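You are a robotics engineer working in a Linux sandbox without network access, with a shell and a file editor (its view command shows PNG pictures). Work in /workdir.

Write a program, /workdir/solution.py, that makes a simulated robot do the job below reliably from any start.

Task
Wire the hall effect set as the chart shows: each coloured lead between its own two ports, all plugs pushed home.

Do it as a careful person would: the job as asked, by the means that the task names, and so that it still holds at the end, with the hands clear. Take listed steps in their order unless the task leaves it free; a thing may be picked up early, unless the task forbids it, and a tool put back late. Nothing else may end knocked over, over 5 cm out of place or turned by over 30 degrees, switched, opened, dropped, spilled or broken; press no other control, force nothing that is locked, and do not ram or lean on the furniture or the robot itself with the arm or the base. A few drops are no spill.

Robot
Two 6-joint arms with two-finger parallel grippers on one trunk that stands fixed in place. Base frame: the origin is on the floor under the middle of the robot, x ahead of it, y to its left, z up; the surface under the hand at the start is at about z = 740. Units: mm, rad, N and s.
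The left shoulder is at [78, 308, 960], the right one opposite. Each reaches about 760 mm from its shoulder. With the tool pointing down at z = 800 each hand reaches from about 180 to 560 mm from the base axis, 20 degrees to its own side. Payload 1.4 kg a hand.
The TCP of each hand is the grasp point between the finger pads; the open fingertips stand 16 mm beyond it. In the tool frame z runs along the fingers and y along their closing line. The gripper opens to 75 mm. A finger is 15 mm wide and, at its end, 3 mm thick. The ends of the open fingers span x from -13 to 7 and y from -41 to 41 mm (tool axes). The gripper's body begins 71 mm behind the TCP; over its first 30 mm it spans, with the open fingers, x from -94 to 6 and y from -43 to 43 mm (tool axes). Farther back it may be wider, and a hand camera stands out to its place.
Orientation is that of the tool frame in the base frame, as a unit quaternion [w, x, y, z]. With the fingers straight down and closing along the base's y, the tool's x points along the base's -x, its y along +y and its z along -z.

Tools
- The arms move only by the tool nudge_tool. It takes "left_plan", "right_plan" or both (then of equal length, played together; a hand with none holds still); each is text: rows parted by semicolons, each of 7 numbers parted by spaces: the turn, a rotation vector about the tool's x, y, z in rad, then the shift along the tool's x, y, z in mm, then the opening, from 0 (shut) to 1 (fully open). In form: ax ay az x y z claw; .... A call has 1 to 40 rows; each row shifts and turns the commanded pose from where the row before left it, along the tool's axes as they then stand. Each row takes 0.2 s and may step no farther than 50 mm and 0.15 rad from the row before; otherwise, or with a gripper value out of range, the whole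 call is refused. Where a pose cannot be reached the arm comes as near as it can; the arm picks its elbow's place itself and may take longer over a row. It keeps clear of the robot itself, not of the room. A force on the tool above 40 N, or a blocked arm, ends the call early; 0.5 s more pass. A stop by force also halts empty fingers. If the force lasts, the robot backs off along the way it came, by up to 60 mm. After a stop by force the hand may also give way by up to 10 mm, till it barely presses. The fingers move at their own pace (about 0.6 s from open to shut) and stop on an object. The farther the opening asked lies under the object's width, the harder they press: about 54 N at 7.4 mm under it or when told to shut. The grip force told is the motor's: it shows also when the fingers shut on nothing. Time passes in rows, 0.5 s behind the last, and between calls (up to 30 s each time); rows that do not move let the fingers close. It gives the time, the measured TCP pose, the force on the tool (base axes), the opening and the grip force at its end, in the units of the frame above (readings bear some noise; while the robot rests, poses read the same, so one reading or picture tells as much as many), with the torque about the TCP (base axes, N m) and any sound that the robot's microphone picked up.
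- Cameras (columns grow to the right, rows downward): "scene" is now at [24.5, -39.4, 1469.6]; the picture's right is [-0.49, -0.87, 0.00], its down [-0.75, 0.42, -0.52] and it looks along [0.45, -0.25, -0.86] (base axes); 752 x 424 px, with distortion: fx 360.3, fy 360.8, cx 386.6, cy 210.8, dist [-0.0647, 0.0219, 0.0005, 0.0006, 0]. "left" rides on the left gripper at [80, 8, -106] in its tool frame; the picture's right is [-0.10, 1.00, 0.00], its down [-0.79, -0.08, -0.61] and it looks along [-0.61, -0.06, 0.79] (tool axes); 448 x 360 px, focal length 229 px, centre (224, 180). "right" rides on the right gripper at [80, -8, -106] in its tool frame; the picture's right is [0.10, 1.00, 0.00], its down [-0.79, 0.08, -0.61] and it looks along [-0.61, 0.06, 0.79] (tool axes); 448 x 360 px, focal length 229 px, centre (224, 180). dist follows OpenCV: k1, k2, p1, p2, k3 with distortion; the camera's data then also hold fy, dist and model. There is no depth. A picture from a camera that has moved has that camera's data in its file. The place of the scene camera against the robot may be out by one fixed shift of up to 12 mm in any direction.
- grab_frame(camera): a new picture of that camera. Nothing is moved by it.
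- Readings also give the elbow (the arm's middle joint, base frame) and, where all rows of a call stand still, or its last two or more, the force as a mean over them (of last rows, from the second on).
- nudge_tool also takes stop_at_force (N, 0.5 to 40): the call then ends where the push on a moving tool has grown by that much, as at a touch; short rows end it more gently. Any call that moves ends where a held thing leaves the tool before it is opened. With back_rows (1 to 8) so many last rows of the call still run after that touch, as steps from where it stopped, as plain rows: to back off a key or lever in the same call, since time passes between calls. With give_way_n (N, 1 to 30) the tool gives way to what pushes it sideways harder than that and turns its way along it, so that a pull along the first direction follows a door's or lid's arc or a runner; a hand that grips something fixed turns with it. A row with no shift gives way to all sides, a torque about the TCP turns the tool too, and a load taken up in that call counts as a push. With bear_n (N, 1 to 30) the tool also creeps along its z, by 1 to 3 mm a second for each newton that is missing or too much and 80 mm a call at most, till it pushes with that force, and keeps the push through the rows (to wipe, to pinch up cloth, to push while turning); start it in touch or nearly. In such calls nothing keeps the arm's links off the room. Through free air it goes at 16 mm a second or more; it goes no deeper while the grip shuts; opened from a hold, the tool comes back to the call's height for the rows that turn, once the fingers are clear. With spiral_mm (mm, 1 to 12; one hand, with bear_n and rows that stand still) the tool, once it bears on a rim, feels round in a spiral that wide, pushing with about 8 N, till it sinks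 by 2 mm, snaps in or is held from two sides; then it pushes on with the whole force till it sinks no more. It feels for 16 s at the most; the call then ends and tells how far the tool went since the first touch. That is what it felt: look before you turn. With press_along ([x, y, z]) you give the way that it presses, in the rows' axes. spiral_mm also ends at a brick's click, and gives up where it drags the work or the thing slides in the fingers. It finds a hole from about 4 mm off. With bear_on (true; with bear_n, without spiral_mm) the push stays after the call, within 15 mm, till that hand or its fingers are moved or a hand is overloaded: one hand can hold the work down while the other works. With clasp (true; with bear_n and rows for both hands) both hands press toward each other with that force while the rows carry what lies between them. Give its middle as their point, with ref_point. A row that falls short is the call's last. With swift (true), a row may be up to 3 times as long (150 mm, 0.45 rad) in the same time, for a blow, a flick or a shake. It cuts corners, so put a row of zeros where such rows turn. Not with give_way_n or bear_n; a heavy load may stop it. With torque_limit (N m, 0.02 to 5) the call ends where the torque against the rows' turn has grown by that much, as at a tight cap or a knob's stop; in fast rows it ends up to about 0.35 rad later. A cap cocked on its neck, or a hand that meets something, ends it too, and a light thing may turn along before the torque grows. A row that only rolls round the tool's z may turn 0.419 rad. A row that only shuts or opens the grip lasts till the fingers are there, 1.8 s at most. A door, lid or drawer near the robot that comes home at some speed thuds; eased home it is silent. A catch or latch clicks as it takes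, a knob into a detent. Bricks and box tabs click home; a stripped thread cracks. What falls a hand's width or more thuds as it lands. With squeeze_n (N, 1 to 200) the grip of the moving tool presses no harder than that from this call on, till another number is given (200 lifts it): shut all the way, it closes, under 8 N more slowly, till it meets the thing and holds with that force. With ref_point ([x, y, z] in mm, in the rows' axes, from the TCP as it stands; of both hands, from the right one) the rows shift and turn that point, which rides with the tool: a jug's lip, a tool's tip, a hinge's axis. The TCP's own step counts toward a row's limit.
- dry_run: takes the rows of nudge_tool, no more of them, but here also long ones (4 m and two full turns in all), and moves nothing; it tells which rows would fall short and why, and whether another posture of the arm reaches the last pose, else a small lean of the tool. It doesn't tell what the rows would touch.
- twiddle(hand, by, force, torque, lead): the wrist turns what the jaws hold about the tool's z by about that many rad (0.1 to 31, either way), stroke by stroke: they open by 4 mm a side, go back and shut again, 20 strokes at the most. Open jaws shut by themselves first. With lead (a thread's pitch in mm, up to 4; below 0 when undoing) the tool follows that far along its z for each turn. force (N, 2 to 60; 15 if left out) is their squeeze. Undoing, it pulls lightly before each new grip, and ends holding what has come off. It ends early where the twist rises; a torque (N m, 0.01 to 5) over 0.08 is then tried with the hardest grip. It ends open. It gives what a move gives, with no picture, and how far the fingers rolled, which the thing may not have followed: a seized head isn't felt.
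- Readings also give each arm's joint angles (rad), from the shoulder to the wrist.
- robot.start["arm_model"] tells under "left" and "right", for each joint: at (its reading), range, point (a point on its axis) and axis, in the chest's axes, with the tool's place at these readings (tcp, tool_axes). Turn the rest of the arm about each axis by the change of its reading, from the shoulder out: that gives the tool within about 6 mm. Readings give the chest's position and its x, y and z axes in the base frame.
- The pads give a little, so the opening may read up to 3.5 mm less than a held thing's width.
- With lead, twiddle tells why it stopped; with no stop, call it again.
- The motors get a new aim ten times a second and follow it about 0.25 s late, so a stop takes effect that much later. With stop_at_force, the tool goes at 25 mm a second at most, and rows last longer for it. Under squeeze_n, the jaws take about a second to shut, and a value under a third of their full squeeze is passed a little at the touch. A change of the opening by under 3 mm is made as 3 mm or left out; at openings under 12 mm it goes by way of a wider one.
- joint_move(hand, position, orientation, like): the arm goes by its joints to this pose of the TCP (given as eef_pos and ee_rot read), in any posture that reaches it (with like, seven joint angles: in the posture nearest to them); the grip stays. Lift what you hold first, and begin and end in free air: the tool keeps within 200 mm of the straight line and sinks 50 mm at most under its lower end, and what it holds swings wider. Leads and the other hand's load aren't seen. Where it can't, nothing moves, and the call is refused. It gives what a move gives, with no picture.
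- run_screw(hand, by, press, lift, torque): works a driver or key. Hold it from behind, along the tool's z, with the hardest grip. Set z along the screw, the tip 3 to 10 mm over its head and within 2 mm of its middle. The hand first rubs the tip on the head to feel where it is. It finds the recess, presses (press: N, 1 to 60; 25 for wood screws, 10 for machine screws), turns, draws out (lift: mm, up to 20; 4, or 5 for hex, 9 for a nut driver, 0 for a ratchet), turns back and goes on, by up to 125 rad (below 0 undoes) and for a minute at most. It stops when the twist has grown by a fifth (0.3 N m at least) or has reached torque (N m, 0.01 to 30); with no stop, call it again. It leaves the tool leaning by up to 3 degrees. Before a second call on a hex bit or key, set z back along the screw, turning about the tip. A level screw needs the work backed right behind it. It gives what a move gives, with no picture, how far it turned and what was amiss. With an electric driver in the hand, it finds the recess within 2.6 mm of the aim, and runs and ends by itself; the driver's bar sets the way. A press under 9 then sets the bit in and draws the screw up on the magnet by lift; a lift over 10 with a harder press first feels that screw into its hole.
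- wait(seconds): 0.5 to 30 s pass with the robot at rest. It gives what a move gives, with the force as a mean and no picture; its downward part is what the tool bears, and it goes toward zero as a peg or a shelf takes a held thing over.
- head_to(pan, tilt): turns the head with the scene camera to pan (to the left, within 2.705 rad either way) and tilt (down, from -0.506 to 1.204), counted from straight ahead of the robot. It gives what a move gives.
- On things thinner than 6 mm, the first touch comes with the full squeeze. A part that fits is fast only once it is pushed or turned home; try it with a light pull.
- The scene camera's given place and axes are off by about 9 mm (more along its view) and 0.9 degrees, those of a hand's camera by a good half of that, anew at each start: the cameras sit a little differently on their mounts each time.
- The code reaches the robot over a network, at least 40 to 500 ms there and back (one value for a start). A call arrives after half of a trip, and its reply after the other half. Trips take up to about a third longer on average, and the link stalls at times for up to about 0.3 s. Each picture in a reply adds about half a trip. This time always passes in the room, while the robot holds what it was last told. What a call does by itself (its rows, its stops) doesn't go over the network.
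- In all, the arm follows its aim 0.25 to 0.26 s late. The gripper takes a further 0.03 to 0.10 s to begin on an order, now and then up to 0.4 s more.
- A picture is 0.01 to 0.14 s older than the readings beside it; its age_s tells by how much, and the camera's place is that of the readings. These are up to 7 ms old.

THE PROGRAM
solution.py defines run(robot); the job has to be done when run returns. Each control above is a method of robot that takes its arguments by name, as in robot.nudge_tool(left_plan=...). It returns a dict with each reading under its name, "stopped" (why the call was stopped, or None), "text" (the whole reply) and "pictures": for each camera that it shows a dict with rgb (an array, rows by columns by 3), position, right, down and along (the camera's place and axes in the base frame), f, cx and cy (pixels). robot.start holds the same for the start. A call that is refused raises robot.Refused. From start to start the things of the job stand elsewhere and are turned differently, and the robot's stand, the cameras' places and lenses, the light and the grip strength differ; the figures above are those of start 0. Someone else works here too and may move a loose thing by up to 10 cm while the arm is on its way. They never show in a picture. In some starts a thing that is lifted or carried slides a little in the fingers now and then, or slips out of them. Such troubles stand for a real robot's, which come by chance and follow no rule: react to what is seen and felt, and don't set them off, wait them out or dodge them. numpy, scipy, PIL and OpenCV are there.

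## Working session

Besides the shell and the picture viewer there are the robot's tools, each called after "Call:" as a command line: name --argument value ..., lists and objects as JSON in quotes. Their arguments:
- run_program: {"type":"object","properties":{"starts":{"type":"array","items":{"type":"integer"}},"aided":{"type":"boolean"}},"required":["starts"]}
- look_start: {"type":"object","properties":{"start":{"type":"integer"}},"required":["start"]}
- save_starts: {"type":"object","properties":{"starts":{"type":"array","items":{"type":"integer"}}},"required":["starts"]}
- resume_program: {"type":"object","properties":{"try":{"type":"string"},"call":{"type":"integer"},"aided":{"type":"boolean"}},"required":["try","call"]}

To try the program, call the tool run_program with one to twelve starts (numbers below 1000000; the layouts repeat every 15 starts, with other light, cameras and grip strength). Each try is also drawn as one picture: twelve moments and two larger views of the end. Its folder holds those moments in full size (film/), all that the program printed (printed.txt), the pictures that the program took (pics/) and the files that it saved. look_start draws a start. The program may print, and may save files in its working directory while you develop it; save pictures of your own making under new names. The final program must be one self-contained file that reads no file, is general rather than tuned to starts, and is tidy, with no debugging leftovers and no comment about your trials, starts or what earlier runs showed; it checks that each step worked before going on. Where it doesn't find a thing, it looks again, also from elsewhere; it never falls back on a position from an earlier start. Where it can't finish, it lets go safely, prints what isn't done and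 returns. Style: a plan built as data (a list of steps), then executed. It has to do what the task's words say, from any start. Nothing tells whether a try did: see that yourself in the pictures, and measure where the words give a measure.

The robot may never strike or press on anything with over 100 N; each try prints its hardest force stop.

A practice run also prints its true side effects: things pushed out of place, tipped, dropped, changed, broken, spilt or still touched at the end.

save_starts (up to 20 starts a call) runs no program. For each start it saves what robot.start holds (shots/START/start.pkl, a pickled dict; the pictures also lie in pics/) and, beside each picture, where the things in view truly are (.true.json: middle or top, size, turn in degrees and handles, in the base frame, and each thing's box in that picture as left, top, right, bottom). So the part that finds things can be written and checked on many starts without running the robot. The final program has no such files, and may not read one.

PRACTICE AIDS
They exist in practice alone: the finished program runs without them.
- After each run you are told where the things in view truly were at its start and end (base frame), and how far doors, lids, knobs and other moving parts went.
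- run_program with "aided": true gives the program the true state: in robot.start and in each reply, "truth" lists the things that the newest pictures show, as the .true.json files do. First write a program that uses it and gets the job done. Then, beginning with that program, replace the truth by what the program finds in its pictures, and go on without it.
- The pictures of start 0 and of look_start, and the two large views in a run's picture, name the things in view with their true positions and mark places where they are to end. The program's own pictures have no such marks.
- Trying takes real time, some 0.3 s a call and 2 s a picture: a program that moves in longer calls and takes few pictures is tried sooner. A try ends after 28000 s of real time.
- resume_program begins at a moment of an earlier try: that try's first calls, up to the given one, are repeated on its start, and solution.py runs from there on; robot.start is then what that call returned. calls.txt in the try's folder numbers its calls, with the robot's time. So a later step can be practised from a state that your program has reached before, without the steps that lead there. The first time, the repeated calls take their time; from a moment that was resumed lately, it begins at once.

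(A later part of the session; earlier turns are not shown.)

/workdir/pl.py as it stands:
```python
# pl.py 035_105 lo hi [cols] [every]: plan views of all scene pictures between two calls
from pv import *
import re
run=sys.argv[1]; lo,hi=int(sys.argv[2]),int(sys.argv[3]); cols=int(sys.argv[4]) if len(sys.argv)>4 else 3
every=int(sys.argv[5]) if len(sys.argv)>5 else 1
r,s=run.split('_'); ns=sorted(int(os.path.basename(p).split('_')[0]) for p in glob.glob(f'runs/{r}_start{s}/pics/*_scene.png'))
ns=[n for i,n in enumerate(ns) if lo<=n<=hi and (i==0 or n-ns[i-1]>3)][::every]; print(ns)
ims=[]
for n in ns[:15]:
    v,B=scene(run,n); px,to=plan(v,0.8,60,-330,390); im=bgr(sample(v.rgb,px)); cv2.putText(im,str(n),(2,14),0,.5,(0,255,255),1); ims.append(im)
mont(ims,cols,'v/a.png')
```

Call:
run_program --starts '[124,125,126,127,128,129,130,131,132,133,134,135]'

```text
start 124: the program ran to its end; ended at 968 s after 595 calls; force stops 0; side effects: none; picture: runs/039_start124/film.png
truly, at the start (base frame, mm): blue lead middle [286.0, 178.0, 743.0]; blue plug middle [386.0, 239.0, 745.0], turned -79.0 degrees; blue plug middle [413.0, 157.0, 745.0], turned -83.0 degrees; red lead middle [288.0, 158.0, 743.0]; red plug middle [407.0, 188.0, 745.0], turned -96.0 degrees; red plug middle [397.0, 104.0, 745.0], turned -97.0 degrees; white lead middle [302.0, -41.0, 743.0]; white plug middle [379.0, 54.0, 745.0], turned -59.0 degrees; white plug middle [422.0, -20.0, 745.0], turned -59.0 degrees; black lead middle [303.0, -154.0, 743.0]; black plug middle [411.0, -97.0, 745.0], turned -83.0 degrees; black plug middle [422.0, -182.0, 745.0], turned -84.0 degrees; yellow lead middle [254.0, -212.0, 744.0]; yellow plug middle [376.0, -225.0, 745.0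], turned -115.0 degrees; yellow plug middle [338.0, -301.0, 745.0], turned -117.0 degrees; green lead middle [310.0, -406.0, 743.0]
truly, at the end (base frame, mm): blue lead middle [434.0, -227.0, 769.0]; blue plug middle [493.0, -128.0, 776.0], turned -90.0 degrees; blue plug middle [493.0, -305.0, 776.0], turned -91.0 degrees; red lead middle [386.0, 98.0, 757.0]; red plug middle [493.0, 185.0, 776.0], turned -90.0 degrees; red plug middle [493.0, 8.0, 776.0], turned -90.0 degrees; white lead middle [386.0, -262.0, 759.0]; white plug middle [493.0, -173.0, 776.0], turned -90.0 degrees; white plug middle [493.0, -350.0, 776.0], turned -90.0 degrees; black lead middle [393.0, 29.0, 755.0]; black plug middle [493.0, 140.0, 776.0], turned -90.0 degrees; black plug middle [493.0, -83.0, 776.0], turned -90.0 degrees; yellow lead middle [394.0, -144.0, 759.0]; yellow plug middle [493.0, -260.0, 775.0], turned -90.0 degrees; yellow plug middle [493.0, -38.0, 776.0], turned 90.0 degrees; green lead middle [397.0, 141.0, 772.0]
blue lead: the blue plug at -146, 121, turned 59 lies too close to another cord
blue lead: the blue plug at -146, 121, turned 59 lies too close to another cord
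blue lead: the blue plug at -125, -245, turned -39 lies too close to another cord
blue lead: the blue cord at -166, -185, turned -115 cannot be taken as it lies
green lead: the green plug at -138, -56, turned -35 lies too close to another cord
white lead: the plug stands in port FIELD short of home

start 125: the program ran to its end; ended at 854 s after 494 calls; force stops 2, the hardest at 40 N; side effects: none; picture: runs/039_start125/film.png
truly, at the start (base frame, mm): blue lead middle [289.0, 232.0, 743.0]; blue plug middle [400.0, 283.0, 745.0], turned -86.0 degrees; blue plug middle [406.0, 198.0, 745.0], turned -86.0 degrees; red lead middle [384.0, 87.0, 743.0]; red plug middle [494.0, 139.0, 745.0], turned -85.0 degrees; red plug middle [501.0, 54.0, 745.0], turned -85.0 degrees; white lead middle [329.0, -9.0, 743.0]; white plug middle [447.0, 21.0, 745.0], turned -96.0 degrees; white plug middle [438.0, -63.0, 745.0], turned -96.0 degrees; black lead middle [368.0, -184.0, 743.0]; black plug middle [487.0, -153.0, 745.0], turned -96.0 degrees; black plug middle [478.0, -239.0, 745.0], turned -96.0 degrees; yellow lead middle [283.0, -214.0, 743.0]; yellow plug middle [404.0, -196.0, 745.0], turned -102.0 degrees; yellow plug middle [386.0, -279.0, 745.0], turned -102.0 degrees; green lead middle [331.0, -481.0, 743.0]
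truly, at the end (base frame, mm): blue lead middle [479.0, -282.0, 771.0]; blue plug middle [543.0, -178.0, 776.0], turned -90.0 degrees; blue plug middle [543.0, -355.0, 776.0], turned -90.0 degrees; red lead middle [437.0, 51.0, 756.0]; red plug middle [543.0, 135.0, 776.0], turned -90.0 degrees; red plug middle [543.0, -43.0, 776.0], turned -90.0 degrees; white lead middle [466.0, -334.0, 762.0]; white plug middle [543.0, -400.0, 776.0], turned 91.0 degrees; white plug middle [543.0, -223.0, 776.0], turned -90.0 degrees; black lead middle [454.0, -13.0, 767.0]; black plug middle [543.0, -133.0, 776.0], turned -90.0 degrees; black plug middle [543.0, 90.0, 776.0], turned -90.0 degrees; yellow lead middle [444.0, -209.0, 771.0]; yellow plug middle [543.0, -88.0, 776.0], turned -90.0 degrees; yellow plug middle [543.0, -310.0, 776.0], turned -90.0 degrees; green lead middle [436.0, 79.0, 765.0]
black lead: the black plug at -97, 11, turned 61 lies too close to another cord
black lead: the black plug at -97, 11, turned 61 lies too close to another cord

start 126: the program ran to its end; ended at 1093 s after 544 calls; force stops 0; side effects: none; picture: runs/039_start126/film.png
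truly, at the start (base frame, mm): blue lead middle [305.0, 314.0, 741.0]; blue plug middle [425.0, 287.0, 745.0], turned -124.0 degrees; blue plug middle [379.0, 218.0, 745.0], turned -120.0 degrees; red lead middle [329.0, 182.0, 743.0]; red plug middle [451.0, 176.0, 745.0], turned -112.0 degrees; red plug middle [417.0, 98.0, 745.0], turned -113.0 degrees; white lead middle [322.0, 11.0, 743.0]; white plug middle [441.0, 38.0, 745.0], turned -97.0 degrees; white plug middle [430.0, -46.0, 745.0], turned -97.0 degrees; black lead middle [316.0, -164.0, 743.0]; black plug middle [432.0, -124.0, 745.0], turned -91.0 degrees; black plug middle [430.0, -209.0, 745.0], turned -91.0 degrees; yellow lead middle [273.0, -330.0, 743.0]; yellow plug middle [390.0, -293.0, 745.0], turned -93.0 degrees; yellow plug middle [386.0, -378.0, 745.0], turned -93.0 degrees; green lead middle [363.0, -535.0, 743.0]
truly, at the end (base frame, mm): blue lead middle [393.0, -287.0, 769.0]; blue plug middle [493.0, -355.0, 776.0], turned 90.0 degrees; blue plug middle [493.0, -178.0, 776.0], turned -90.0 degrees; red lead middle [387.0, 47.0, 755.0]; red plug middle [493.0, 135.0, 776.0], turned -90.0 degrees; red plug middle [493.0, -43.0, 776.0], turned -90.0 degrees; white lead middle [414.0, -299.0, 763.0]; white plug middle [493.0, -400.0, 776.0], turned -90.0 degrees; white plug middle [493.0, -222.0, 776.0], turned -91.0 degrees; black lead middle [394.0, -23.0, 758.0]; black plug middle [493.0, 90.0, 776.0], turned -90.0 degrees; black plug middle [493.0, -133.0, 776.0], turned -90.0 degrees; yellow lead middle [396.0, -193.0, 760.0]; yellow plug middle [493.0, -310.0, 776.0], turned -90.0 degrees; yellow plug middle [493.0, -88.0, 776.0], turned 89.0 degrees; green lead middle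 [407.0, 97.0, 764.0]
black lead: the black plug at -74, -9, turned -23 cannot be taken as it lies
black lead: the black plug at -74, -9, turned -23 cannot be taken as it lies
blue lead: the blue plug at -55, 101, turned 17 cannot be taken as it lies
blue lead: the blue plug at -54, 102, turned 18 cannot be taken as it lies
green lead: the green plug at -32, -403, turned 23 lies too close to another cord
green lead: the green plug at -25, -415, turned 37 lies too close to another cord
green lead: the fingers closed to 0.0 mm on the green plug at -32, -403, turned 25

start 127: the program ran to its end; ended at 1082 s after 596 calls; force stops 0; side effects: none; picture: runs/039_start127/film.png
truly, at the start (base frame, mm): blue lead middle [279.0, 204.0, 742.0]; blue plug middle [399.0, 251.0, 745.0], turned -81.0 degrees; blue plug middle [388.0, 168.0, 745.0], turned -89.0 degrees; red lead middle [281.0, 96.0, 743.0]; red plug middle [398.0, 115.0, 745.0], turned -101.0 degrees; red plug middle [389.0, 35.0, 745.0], turned -101.0 degrees; white lead middle [327.0, -113.0, 743.0]; white plug middle [400.0, -14.0, 745.0], turned -58.0 degrees; white plug middle [446.0, -88.0, 745.0], turned -57.0 degrees; black lead middle [316.0, -195.0, 743.0]; black plug middle [430.0, -159.0, 745.0], turned -94.0 degrees; black plug middle [430.0, -235.0, 745.0], turned -90.0 degrees; yellow lead middle [387.0, -378.0, 743.0]; yellow plug middle [461.0, -281.0, 745.0], turned -58.0 degrees; yellow plug middle [507.0, -353.0, 745.0], turned -58.0 degrees; green lead middle [382.0, -553.0, 743.0]
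truly, at the end (base frame, mm): blue lead middle [503.0, -281.0, 777.0]; blue plug middle [543.0, -178.0, 776.0], turned -90.0 degrees; blue plug middle [543.0, -355.0, 775.0], turned -90.0 degrees; red lead middle [436.0, 47.0, 757.0]; red plug middle [543.0, 135.0, 776.0], turned -90.0 degrees; red plug middle [543.0, -43.0, 776.0], turned -90.0 degrees; white lead middle [436.0, -314.0, 758.0]; white plug middle [543.0, -223.0, 776.0], turned -90.0 degrees; white plug middle [543.0, -400.0, 776.0], turned -90.0 degrees; black lead middle [443.0, -24.0, 758.0]; black plug middle [543.0, -133.0, 776.0], turned 90.0 degrees; black plug middle [543.0, 90.0, 776.0], turned 90.0 degrees; yellow lead middle [453.0, -202.0, 758.0]; yellow plug middle [543.0, -310.0, 776.0], turned -90.0 degrees; yellow plug middle [543.0, -88.0, 776.0], turned -90.0 degrees; green lead middle [438.0, 97.0, 767.0]
black lead: the black plug at -172, 146, turned 50 lies too close to another cord
white lead: the plug stands in port PROBE short of home
white lead: the plug did not go into port PROBE as it was held

start 128: the program ran to its end; ended at 851 s after 500 calls; force stops 0; side effects: none; picture: runs/039_start128/film.png
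truly, at the start (base frame, mm): blue lead middle [336.0, 244.0, 744.0]; blue plug middle [427.0, 331.0, 745.0], turned -65.0 degrees; blue plug middle [455.0, 248.0, 746.0], turned -64.0 degrees; red lead middle [386.0, 180.0, 743.0]; red plug middle [508.0, 211.0, 745.0], turned -94.0 degrees; red plug middle [492.0, 128.0, 745.0], turned -95.0 degrees; white lead middle [354.0, 108.0, 743.0]; white plug middle [471.0, 74.0, 745.0], turned -125.0 degrees; white plug middle [422.0, 6.0, 745.0], turned -126.0 degrees; black lead middle [379.0, -113.0, 743.0]; black plug middle [492.0, -65.0, 745.0], turned -87.0 degrees; black plug middle [496.0, -150.0, 745.0], turned -87.0 degrees; yellow lead middle [261.0, -199.0, 743.0]; yellow plug middle [372.0, -146.0, 746.0], turned -86.0 degrees; yellow plug middle [378.0, -235.0, 745.0], turned -86.0 degrees; green lead middle [319.0, -302.0, 743.0]
truly, at the end (base frame, mm): blue lead middle [455.0, -246.0, 803.0]; blue plug middle [543.0, -128.0, 776.0], turned -90.0 degrees; blue plug middle [543.0, -305.0, 776.0], turned -84.0 degrees; red lead middle [437.0, 97.0, 756.0]; red plug middle [543.0, 185.0, 776.0], turned -90.0 degrees; red plug middle [543.0, 7.0, 776.0], turned -90.0 degrees; white lead middle [460.0, -253.0, 760.0]; white plug middle [543.0, -350.0, 776.0], turned -90.0 degrees; white plug middle [543.0, -173.0, 776.0], turned -90.0 degrees; black lead middle [465.0, 31.0, 768.0]; black plug middle [543.0, -82.0, 776.0], turned -90.0 degrees; black plug middle [543.0, 140.0, 776.0], turned -89.0 degrees; yellow lead middle [443.0, -148.0, 757.0]; yellow plug middle [543.0, -38.0, 776.0], turned -90.0 degrees; yellow plug middle [543.0, -260.0, 776.0], turned -90.0 degrees; green lead middle [436.0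, 141.0, 758.0]
black lead: the black plug at -64, -90, turned 2 cannot be taken as it lies
yellow lead: the yellow plug at -70, -84, turned -34 is not there
blue lead: the blue plug at -129, -2, turned 62 lies too close to another cord
blue lead: the blue plug at -129, -2, turned 62 lies too close to another cord
blue lead: the hand is held back by 72 mm
blue lead: the plug stands in port LO short of home

start 129: the program ran to its end; ended at 788 s after 457 calls; force stops 1, the hardest at 40 N; side effects: none; picture: runs/039_start129/film.png
truly, at the start (base frame, mm): blue lead middle [322.0, 158.0, 743.0]; blue plug middle [443.0, 170.0, 745.0], turned -105.0 degrees; blue plug middle [422.0, 88.0, 745.0], turned -105.0 degrees; red lead middle [327.0, 26.0, 743.0]; red plug middle [445.0, 35.0, 745.0], turned -106.0 degrees; red plug middle [427.0, -51.0, 745.0], turned -108.0 degrees; white lead middle [374.0, -60.0, 743.0]; white plug middle [483.0, -8.0, 745.0], turned -90.0 degrees; white plug middle [492.0, -93.0, 745.0], turned -86.0 degrees; black lead middle [307.0, -151.0, 743.0]; black plug middle [428.0, -139.0, 745.0], turned -105.0 degrees; black plug middle [406.0, -222.0, 745.0], turned -105.0 degrees; yellow lead middle [259.0, -248.0, 743.0]; yellow plug middle [362.0, -181.0, 746.0], turned -77.0 degrees; yellow plug middle [380.0, -264.0, 745.0], turned -77.0 degrees; green lead middle [308.0, -372.0, 743.0]
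truly, at the end (base frame, mm): blue lead middle [437.0, -274.0, 761.0]; blue plug middle [543.0, -355.0, 776.0], turned 90.0 degrees; blue plug middle [543.0, -178.0, 776.0], turned -90.0 degrees; red lead middle [436.0, 45.0, 757.0]; red plug middle [543.0, 135.0, 776.0], turned -90.0 degrees; red plug middle [543.0, -43.0, 776.0], turned -90.0 degrees; white lead middle [438.0, -319.0, 764.0]; white plug middle [543.0, -400.0, 776.0], turned 90.0 degrees; white plug middle [543.0, -223.0, 776.0], turned -90.0 degrees; black lead middle [442.0, -20.0, 760.0]; black plug middle [543.0, 90.0, 776.0], turned -90.0 degrees; black plug middle [543.0, -133.0, 776.0], turned -90.0 degrees; yellow lead middle [441.0, -199.0, 769.0]; yellow plug middle [543.0, -88.0, 776.0], turned -90.0 degrees; yellow plug middle [543.0, -310.0, 776.0], turned -90.0 degrees; green lead middle [436.0, 91.0, 758.0]

start 130: the program ran to its end; ended at 773 s after 480 calls; force stops 2, the hardest at 40 N; side effects: none; picture: runs/039_start130/film.png
truly, at the start (base frame, mm): blue lead middle [351.0, 282.0, 743.0]; blue plug middle [472.0, 290.0, 745.0], turned -106.0 degrees; blue plug middle [448.0, 209.0, 745.0], turned -106.0 degrees; red lead middle [325.0, 125.0, 743.0]; red plug middle [438.0, 172.0, 745.0], turned -88.0 degrees; red plug middle [441.0, 87.0, 745.0], turned -88.0 degrees; white lead middle [250.0, -80.0, 743.0]; white plug middle [372.0, -83.0, 745.0], turned -113.0 degrees; white plug middle [340.0, -163.0, 745.0], turned -112.0 degrees; black lead middle [332.0, -53.0, 743.0]; black plug middle [447.0, -12.0, 745.0], turned -91.0 degrees; black plug middle [445.0, -97.0, 745.0], turned -90.0 degrees; yellow lead middle [276.0,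 -269.0, 743.0]; yellow plug middle [396.0, -292.0, 745.0], turned -121.0 degrees; yellow plug middle [351.0, -364.0, 745.0], turned -121.0 degrees; green lead middle [319.0, -498.0, 743.0]
truly, at the end (base frame, mm): blue lead middle [406.0, -271.0, 762.0]; blue plug middle [493.0, -355.0, 776.0], turned -90.0 degrees; blue plug middle [493.0, -178.0, 776.0], turned -90.0 degrees; red lead middle [386.0, 48.0, 758.0]; red plug middle [493.0, 135.0, 776.0], turned -90.0 degrees; red plug middle [493.0, -43.0, 776.0], turned -90.0 degrees; white lead middle [386.0, -309.0, 758.0]; white plug middle [493.0, -223.0, 776.0], turned -90.0 degrees; white plug middle [493.0, -400.0, 776.0], turned -90.0 degrees; black lead middle [394.0, -18.0, 762.0]; black plug middle [493.0, -133.0, 776.0], turned -90.0 degrees; black plug middle [493.0, 90.0, 776.0], turned 90.0 degrees; yellow lead middle [394.0, -200.0, 756.0]; yellow plug middle [493.0, -88.0, 776.0], turned -90.0 degrees; yellow plug middle [493.0, -310.0, 776.0], turned -90.0 degrees; green lead middle [451.0, 127.0, 794.0]
green lead: the green plug at -133, 242, turned 49 lies too close to another cord
green lead: the green plug at -130, 244, turned 49 lies too close to another cord

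start 131: the program ran to its end; ended at 860 s after 493 calls; force stops 0; side effects: none; picture: runs/039_start131/film.png
truly, at the start (base frame, mm): blue lead middle [261.0, 218.0, 742.0]; blue plug middle [379.0, 248.0, 745.0], turned -96.0 degrees; blue plug middle [370.0, 164.0, 745.0], turned -96.0 degrees; red lead middle [378.0, 43.0, 743.0]; red plug middle [500.0, 43.0, 745.0], turned -110.0 degrees; red plug middle [470.0, -37.0, 745.0], turned -110.0 degrees; white lead middle [387.0, -146.0, 743.0]; white plug middle [494.0, -87.0, 745.0], turned -81.0 degrees; white plug middle [507.0, -171.0, 745.0], turned -81.0 degrees; black lead middle [311.0, -117.0, 744.0]; black plug middle [431.0, -140.0, 746.0], turned -122.0 degrees; black plug middle [387.0, -213.0, 746.0], turned -121.0 degrees; yellow lead middle [369.0, -258.0, 745.0]; yellow plug middle [486.0, -233.0, 745.0], turned -98.0 degrees; yellow plug middle [475.0, -317.0, 745.0], turned -98.0 degrees; green lead middle [252.0, -354.0, 742.0]
truly, at the end (base frame, mm): blue lead middle [437.0, -263.0, 758.0]; blue plug middle [543.0, -178.0, 776.0], turned -90.0 degrees; blue plug middle [543.0, -355.0, 776.0], turned -90.0 degrees; red lead middle [437.0, 48.0, 755.0]; red plug middle [543.0, 135.0, 776.0], turned -90.0 degrees; red plug middle [543.0, -43.0, 776.0], turned -90.0 degrees; white lead middle [436.0, -313.0, 759.0]; white plug middle [543.0, -223.0, 776.0], turned -90.0 degrees; white plug middle [543.0, -400.0, 776.0], turned -90.0 degrees; black lead middle [446.0, -18.0, 765.0]; black plug middle [543.0, -133.0, 776.0], turned -90.0 degrees; black plug middle [543.0, 90.0, 776.0], turned -89.0 degrees; yellow lead middle [444.0, -200.0, 758.0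]; yellow plug middle [543.0, -88.0, 776.0], turned -90.0 degrees; yellow plug middle [543.0, -310.0, 776.0], turned -90.0 degrees; green lead middle [455.0, 99.0, 767.0]
white lead: the white plug at -88, -325, turned -71 lies too close to another cord
white lead: the white plug at -87, -325, turned -72 lies too close to another cord
blue lead: the plug did not go into port 4 as it was held
blue lead: the blue plug at -103, -31, turned 78 lies too close to another cord
blue lead: the blue plug at -102, -31, turned 78 lies too close to another cord

start 132: the program ran to its end; ended at 790 s after 490 calls; force stops 0; side effects: none; picture: runs/039_start132/film.png
truly, at the start (base frame, mm): blue lead middle [327.0, 316.0, 743.0]; blue plug middle [442.0, 357.0, 745.0], turned -91.0 degrees; blue plug middle [441.0, 272.0, 745.0], turned -91.0 degrees; red lead middle [332.0, 159.0, 743.0]; red plug middle [427.0, 236.0, 745.0], turned -71.0 degrees; red plug middle [454.0, 156.0, 745.0], turned -71.0 degrees; white lead middle [300.0, -59.0, 743.0]; white plug middle [401.0, 10.0, 745.0], turned -76.0 degrees; white plug middle [422.0, -73.0, 745.0], turned -76.0 degrees; black lead middle [379.0, -73.0, 743.0]; black plug middle [492.0, -30.0, 745.0], turned -88.0 degrees; black plug middle [495.0, -114.0, 745.0], turned -91.0 degrees; yellow lead middle [329.0, -188.0, 743.0]; yellow plug middle [450.0, -179.0, 745.0], turned -106.0 degrees; yellow plug middle [427.0, -261.0, 745.0], turned -106.0 degrees; green lead middle [254.0, -276.0, 742.0]
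truly, at the end (base frame, mm): blue lead middle [457.0, -168.0, 762.0]; blue plug middle [543.0, -255.0, 776.0], turned -90.0 degrees; blue plug middle [543.0, -78.0, 776.0], turned -90.0 degrees; red lead middle [436.0, 147.0, 757.0]; red plug middle [543.0, 235.0, 776.0], turned -90.0 degrees; red plug middle [543.0, 57.0, 776.0], turned -90.0 degrees; white lead middle [436.0, -212.0, 757.0]; white plug middle [543.0, -122.0, 776.0], turned -91.0 degrees; white plug middle [543.0, -300.0, 776.0], turned -90.0 degrees; black lead middle [443.0, 77.0, 757.0]; black plug middle [543.0, 190.0, 776.0], turned -90.0 degrees; black plug middle [543.0, -33.0, 776.0], turned -90.0 degrees; yellow lead middle [443.0, -102.0, 757.0]; yellow plug middle [543.0, 12.0, 776.0], turned -90.0 degrees; yellow plug middle [542.0, -210.0, 776.0], turned -90.0 degrees; green lead middle [436.0, 189.0, 766.0]

start 133: the program ran to its end; ended at 765 s after 488 calls; force stops 0; side effects: none; picture: runs/039_start133/film.png
truly, at the start (base frame, mm): blue lead middle [273.0, 139.0, 742.0]; blue plug middle [345.0, 238.0, 745.0], turned -56.0 degrees; blue plug middle [392.0, 168.0, 745.0], turned -56.0 degrees; red lead middle [379.0, 57.0, 743.0]; red plug middle [471.0, 120.0, 745.0], turned -83.0 degrees; red plug middle [511.0, 38.0, 745.0], turned -79.0 degrees; white lead middle [392.0, 41.0, 743.0]; white plug middle [521.0, 67.0, 745.0], turned -92.0 degrees; white plug middle [490.0, -7.0, 745.0], turned -95.0 degrees; black lead middle [369.0, -70.0, 743.0]; black plug middle [489.0, -93.0, 745.0], turned -121.0 degrees; black plug middle [445.0, -166.0, 745.0], turned -121.0 degrees; yellow lead middle [369.0, -357.0, 743.0]; yellow plug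 middle [466.0, -284.0, 745.0], turned -68.0 degrees; yellow plug middle [492.0, -364.0, 745.0], turned -76.0 degrees; green lead middle [344.0, -470.0, 743.0]
truly, at the end (base frame, mm): blue lead middle [439.0, -270.0, 766.0]; blue plug middle [543.0, -355.0, 776.0], turned 90.0 degrees; blue plug middle [543.0, -178.0, 776.0], turned -90.0 degrees; red lead middle [436.0, 46.0, 757.0]; red plug middle [543.0, 135.0, 776.0], turned -90.0 degrees; red plug middle [543.0, -43.0, 776.0], turned -90.0 degrees; white lead middle [436.0, -311.0, 757.0]; white plug middle [543.0, -222.0, 776.0], turned -90.0 degrees; white plug middle [543.0, -400.0, 776.0], turned -90.0 degrees; black lead middle [443.0, -21.0, 758.0]; black plug middle [543.0, 90.0, 776.0], turned -90.0 degrees; black plug middle [543.0, -133.0, 776.0], turned -90.0 degrees; yellow lead middle [443.0, -200.0, 758.0]; yellow plug middle [543.0, -88.0, 776.0], turned -90.0 degrees; yellow plug middle [543.0, -310.0, 776.0], turned -90.0 degrees; green lead middle [440.0, 99.0, 768.0]
blue lead: the blue plug at -146, -348, turned -59 lies too close to another cord
blue lead: the blue plug at -146, -348, turned -59 lies too close to another cord

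start 134: the program ran to its end; ended at 735 s after 455 calls; force stops 0; side effects: none; picture: runs/039_start134/film.png
truly, at the start (base frame, mm): blue lead middle [259.0, 91.0, 742.0]; blue plug middle [338.0, 184.0, 745.0], turned -61.0 degrees; blue plug middle [380.0, 110.0, 745.0], turned -61.0 degrees; red lead middle [293.0, -35.0, 744.0]; red plug middle [392.0, 35.0, 745.0], turned -75.0 degrees; red plug middle [415.0, -47.0, 745.0], turned -76.0 degrees; white lead middle [351.0, -49.0, 743.0]; white plug middle [468.0, -10.0, 745.0], turned -92.0 degrees; white plug middle [463.0, -95.0, 745.0], turned -92.0 degrees; black lead middle [388.0, -243.0, 743.0]; black plug middle [509.0, -223.0, 745.0], turned -101.0 degrees; black plug middle [492.0, -307.0, 745.0], turned -100.0 degrees; yellow lead middle [308.0, -212.0, 743.0]; yellow plug middle [427.0, -180.0, 745.0], turned -94.0 degrees; yellow plug middle [418.0, -264.0, 745.0], turned -99.0 degrees; green lead middle [249.0, -418.0, 742.0]
truly, at the end (base frame, mm): blue lead middle [436.0, -266.0, 757.0]; blue plug middle [543.0, -178.0, 776.0], turned -90.0 degrees; blue plug middle [543.0, -355.0, 776.0], turned -90.0 degrees; red lead middle [437.0, 46.0, 757.0]; red plug middle [543.0, 135.0, 776.0], turned -90.0 degrees; red plug middle [543.0, -43.0, 776.0], turned -90.0 degrees; white lead middle [436.0, -312.0, 758.0]; white plug middle [543.0, -222.0, 776.0], turned -91.0 degrees; white plug middle [543.0, -400.0, 776.0], turned -90.0 degrees; black lead middle [442.0, -21.0, 758.0]; black plug middle [543.0, 90.0, 776.0], turned -90.0 degrees; black plug middle [543.0, -133.0, 776.0], turned -90.0 degrees; yellow lead middle [443.0, -199.0, 758.0]; yellow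 plug middle [543.0, -88.0, 776.0], turned -90.0 degrees; yellow plug middle [543.0, -310.0, 776.0], turned -90.0 degrees; green lead middle [436.0, 91.0, 759.0]

start 135: the program ran to its end; ended at 856 s after 506 calls; force stops 1, the hardest at 40 N; side effects: none; picture: runs/039_start135/film.png
truly, at the start (base frame, mm): blue lead middle [335.0, 130.0, 743.0]; blue plug middle [448.0, 176.0, 745.0], turned -88.0 degrees; blue plug middle [450.0, 91.0, 745.0], turned -88.0 degrees; red lead middle [342.0, 29.0, 743.0]; red plug middle [463.0, 48.0, 745.0], turned -101.0 degrees; red plug middle [446.0, -35.0, 745.0], turned -101.0 degrees; white lead middle [318.0, -25.0, 743.0]; white plug middle [436.0, 4.0, 745.0], turned -97.0 degrees; white plug middle [426.0, -81.0, 745.0], turned -97.0 degrees; black lead middle [395.0, -143.0, 743.0]; black plug middle [510.0, -101.0, 745.0], turned -91.0 degrees; black plug middle [509.0, -186.0, 745.0], turned -91.0 degrees; yellow lead middle [289.0, -243.0, 743.0]; yellow plug middle [408.0, -271.0, 745.0], turned -124.0 degrees; yellow plug middle [361.0, -342.0, 746.0], turned -123.0 degrees; green lead middle [376.0, -367.0, 743.0]
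truly, at the end (base frame, mm): blue lead middle [436.0, -265.0, 761.0]; blue plug middle [543.0, -178.0, 776.0], turned -90.0 degrees; blue plug middle [543.0, -355.0, 776.0], turned 90.0 degrees; red lead middle [436.0, 48.0, 757.0]; red plug middle [543.0, 135.0, 776.0], turned -90.0 degrees; red plug middle [543.0, -43.0, 776.0], turned -90.0 degrees; white lead middle [435.0, -313.0, 762.0]; white plug middle [543.0, -223.0, 775.0], turned -91.0 degrees; white plug middle [543.0, -400.0, 776.0], turned -90.0 degrees; black lead middle [442.0, -22.0, 758.0]; black plug middle [543.0, 90.0, 776.0], turned -90.0 degrees; black plug middle [543.0, -133.0, 776.0], turned -90.0 degrees; yellow lead middle [443.0, -199.0, 758.0]; yellow plug middle [543.0, -88.0, 776.0], turned -90.0 degrees; yellow plug middle [543.0, -310.0, 776.0], turned -90.0 degrees; green lead middle [436.0, 89.0, 759.0]
green lead: the green plug at -216, 256, turned 70 cannot be taken as it lies
```

```bash
cd /workdir; cp solution.py keep/final_039.py; rm -rf keep/src_039; cp -r src keep/src_039; python3 green.py 039; cp v/a.png v/g.png; ls runs/039_start128/film; python3 pl.py 039_128 330 520 3
```

```text
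00_0s.png
01_40s.png
02_94s.png
03_150s.png
04_211s.png
05_290s.png
06_407s.png
07_497s.png
08_562s.png
09_620s.png
10_761s.png
11_851s.png
[354, 361, 390, 414, 442, 447, 452, 471]
```

View /workdir/v/g.png

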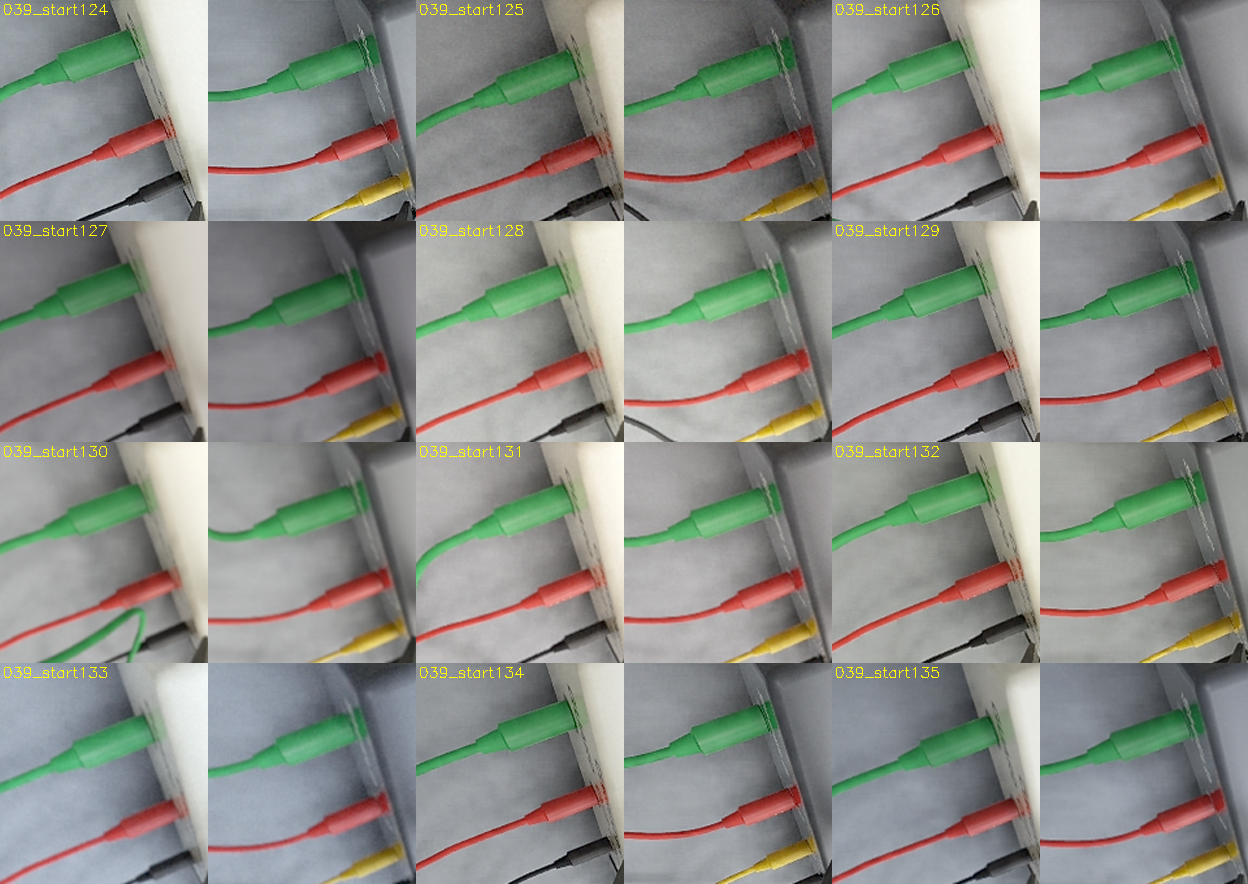

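View /workdir/v/a.png

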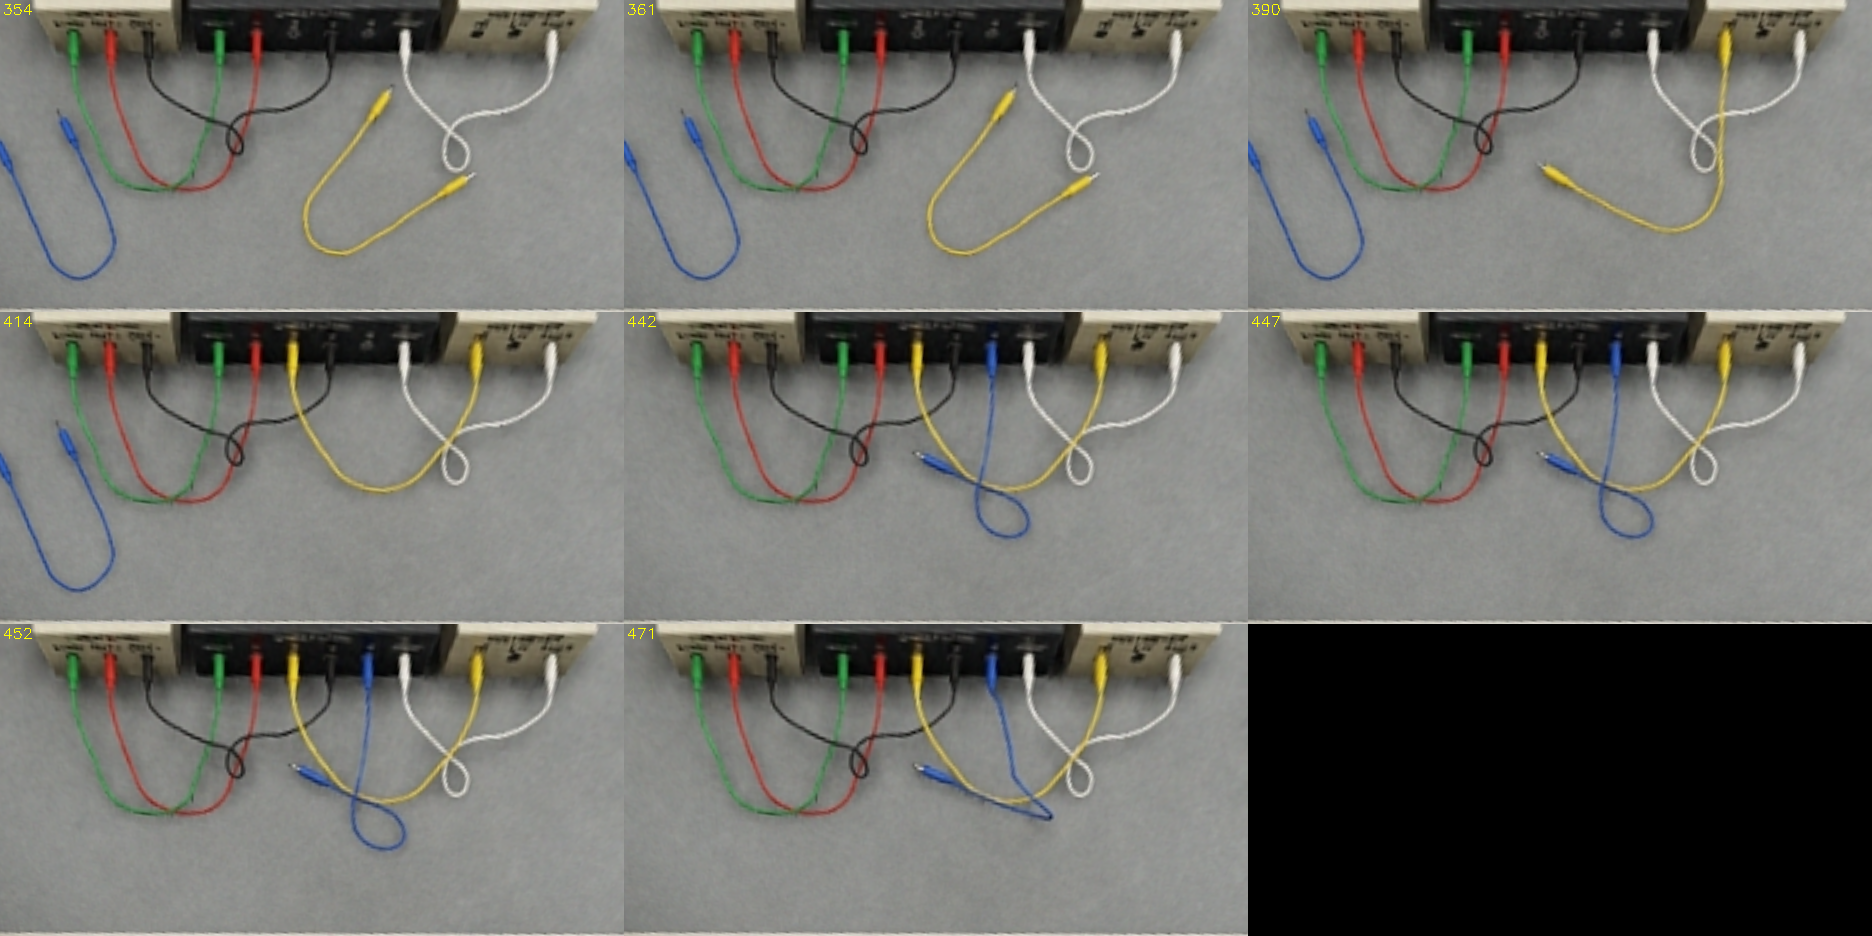

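```bash
cd /workdir && ls runs/039_start128/pics | grep png | sort -n | tail -22 | tr '\n' ' '; tail -3 runs/039_start128/calls.txt; cat mont.py | head -30
```

```text
401_right.png 414_scene.png 415_scene.png 419_left.png 429_left.png 442_scene.png 445_right.png 447_scene.png 450_right.png 452_scene.png 456_right.png 471_scene.png 474_right.png 482_right.png 520_left.png 523_left.png 527_left.png 530_left.png 534_right.png 537_right.png 542_right.png 545_right.png 498 846.0 s nudge_tool
499 846.1 s grab_frame
500 851.0 s nudge_tool
import sys,cv2,numpy as np
def mont(ims,cols,out,scale=1):
    h=max(i.shape[0] for i in ims);w=max(i.shape[1] for i in ims)
    rows=(len(ims)+cols-1)//cols
    M=np.zeros((rows*h,cols*w,3),np.uint8)
    for k,i in enumerate(ims): M[k//cols*h:k//cols*h+i.shape[0],k%cols*w:k%cols*w+i.shape[1]]=i
    if scale!=1: M=cv2.resize(M,None,fx=scale,fy=scale,interpolation=cv2.INTER_CUBIC if scale>1 else cv2.INTER_AREA)
    cv2.imwrite(out,M)
if __name__=='__main__':
    out,cols,scale=sys.argv[1],int(sys.argv[2]),float(sys.argv[3])
    ims=[]
    for f in sys.argv[4:]:
        i=cv2.imread(f)
        if i.shape[:2]==(360,448): i=i[::-1,::-1].copy()
        cv2.putText(i,f.split('/')[-1][:-4],(2,12),0,0.4,(0,255,255),1)
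        ims.append(i)
    mont(ims,cols,out,scale)
```

View /workdir/runs/039_start128/film/11_851s.png

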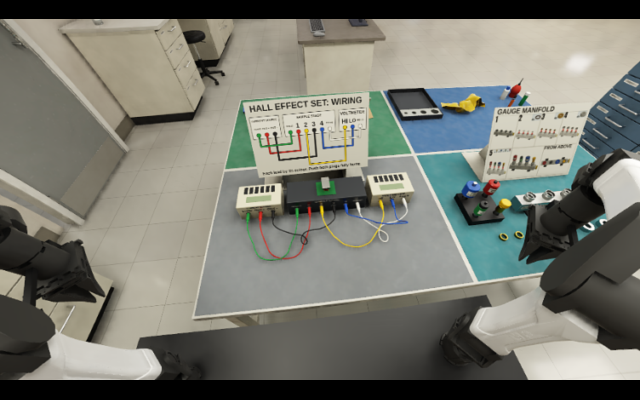

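```bash
cd /workdir && P=runs/039_start128/pics; python3 mont.py v/a.png 3 1.2 $P/456_right.png $P/474_right.png $P/482_right.png $P/537_right.png $P/542_right.png $P/545_right.png
```

```text
(no output)
```

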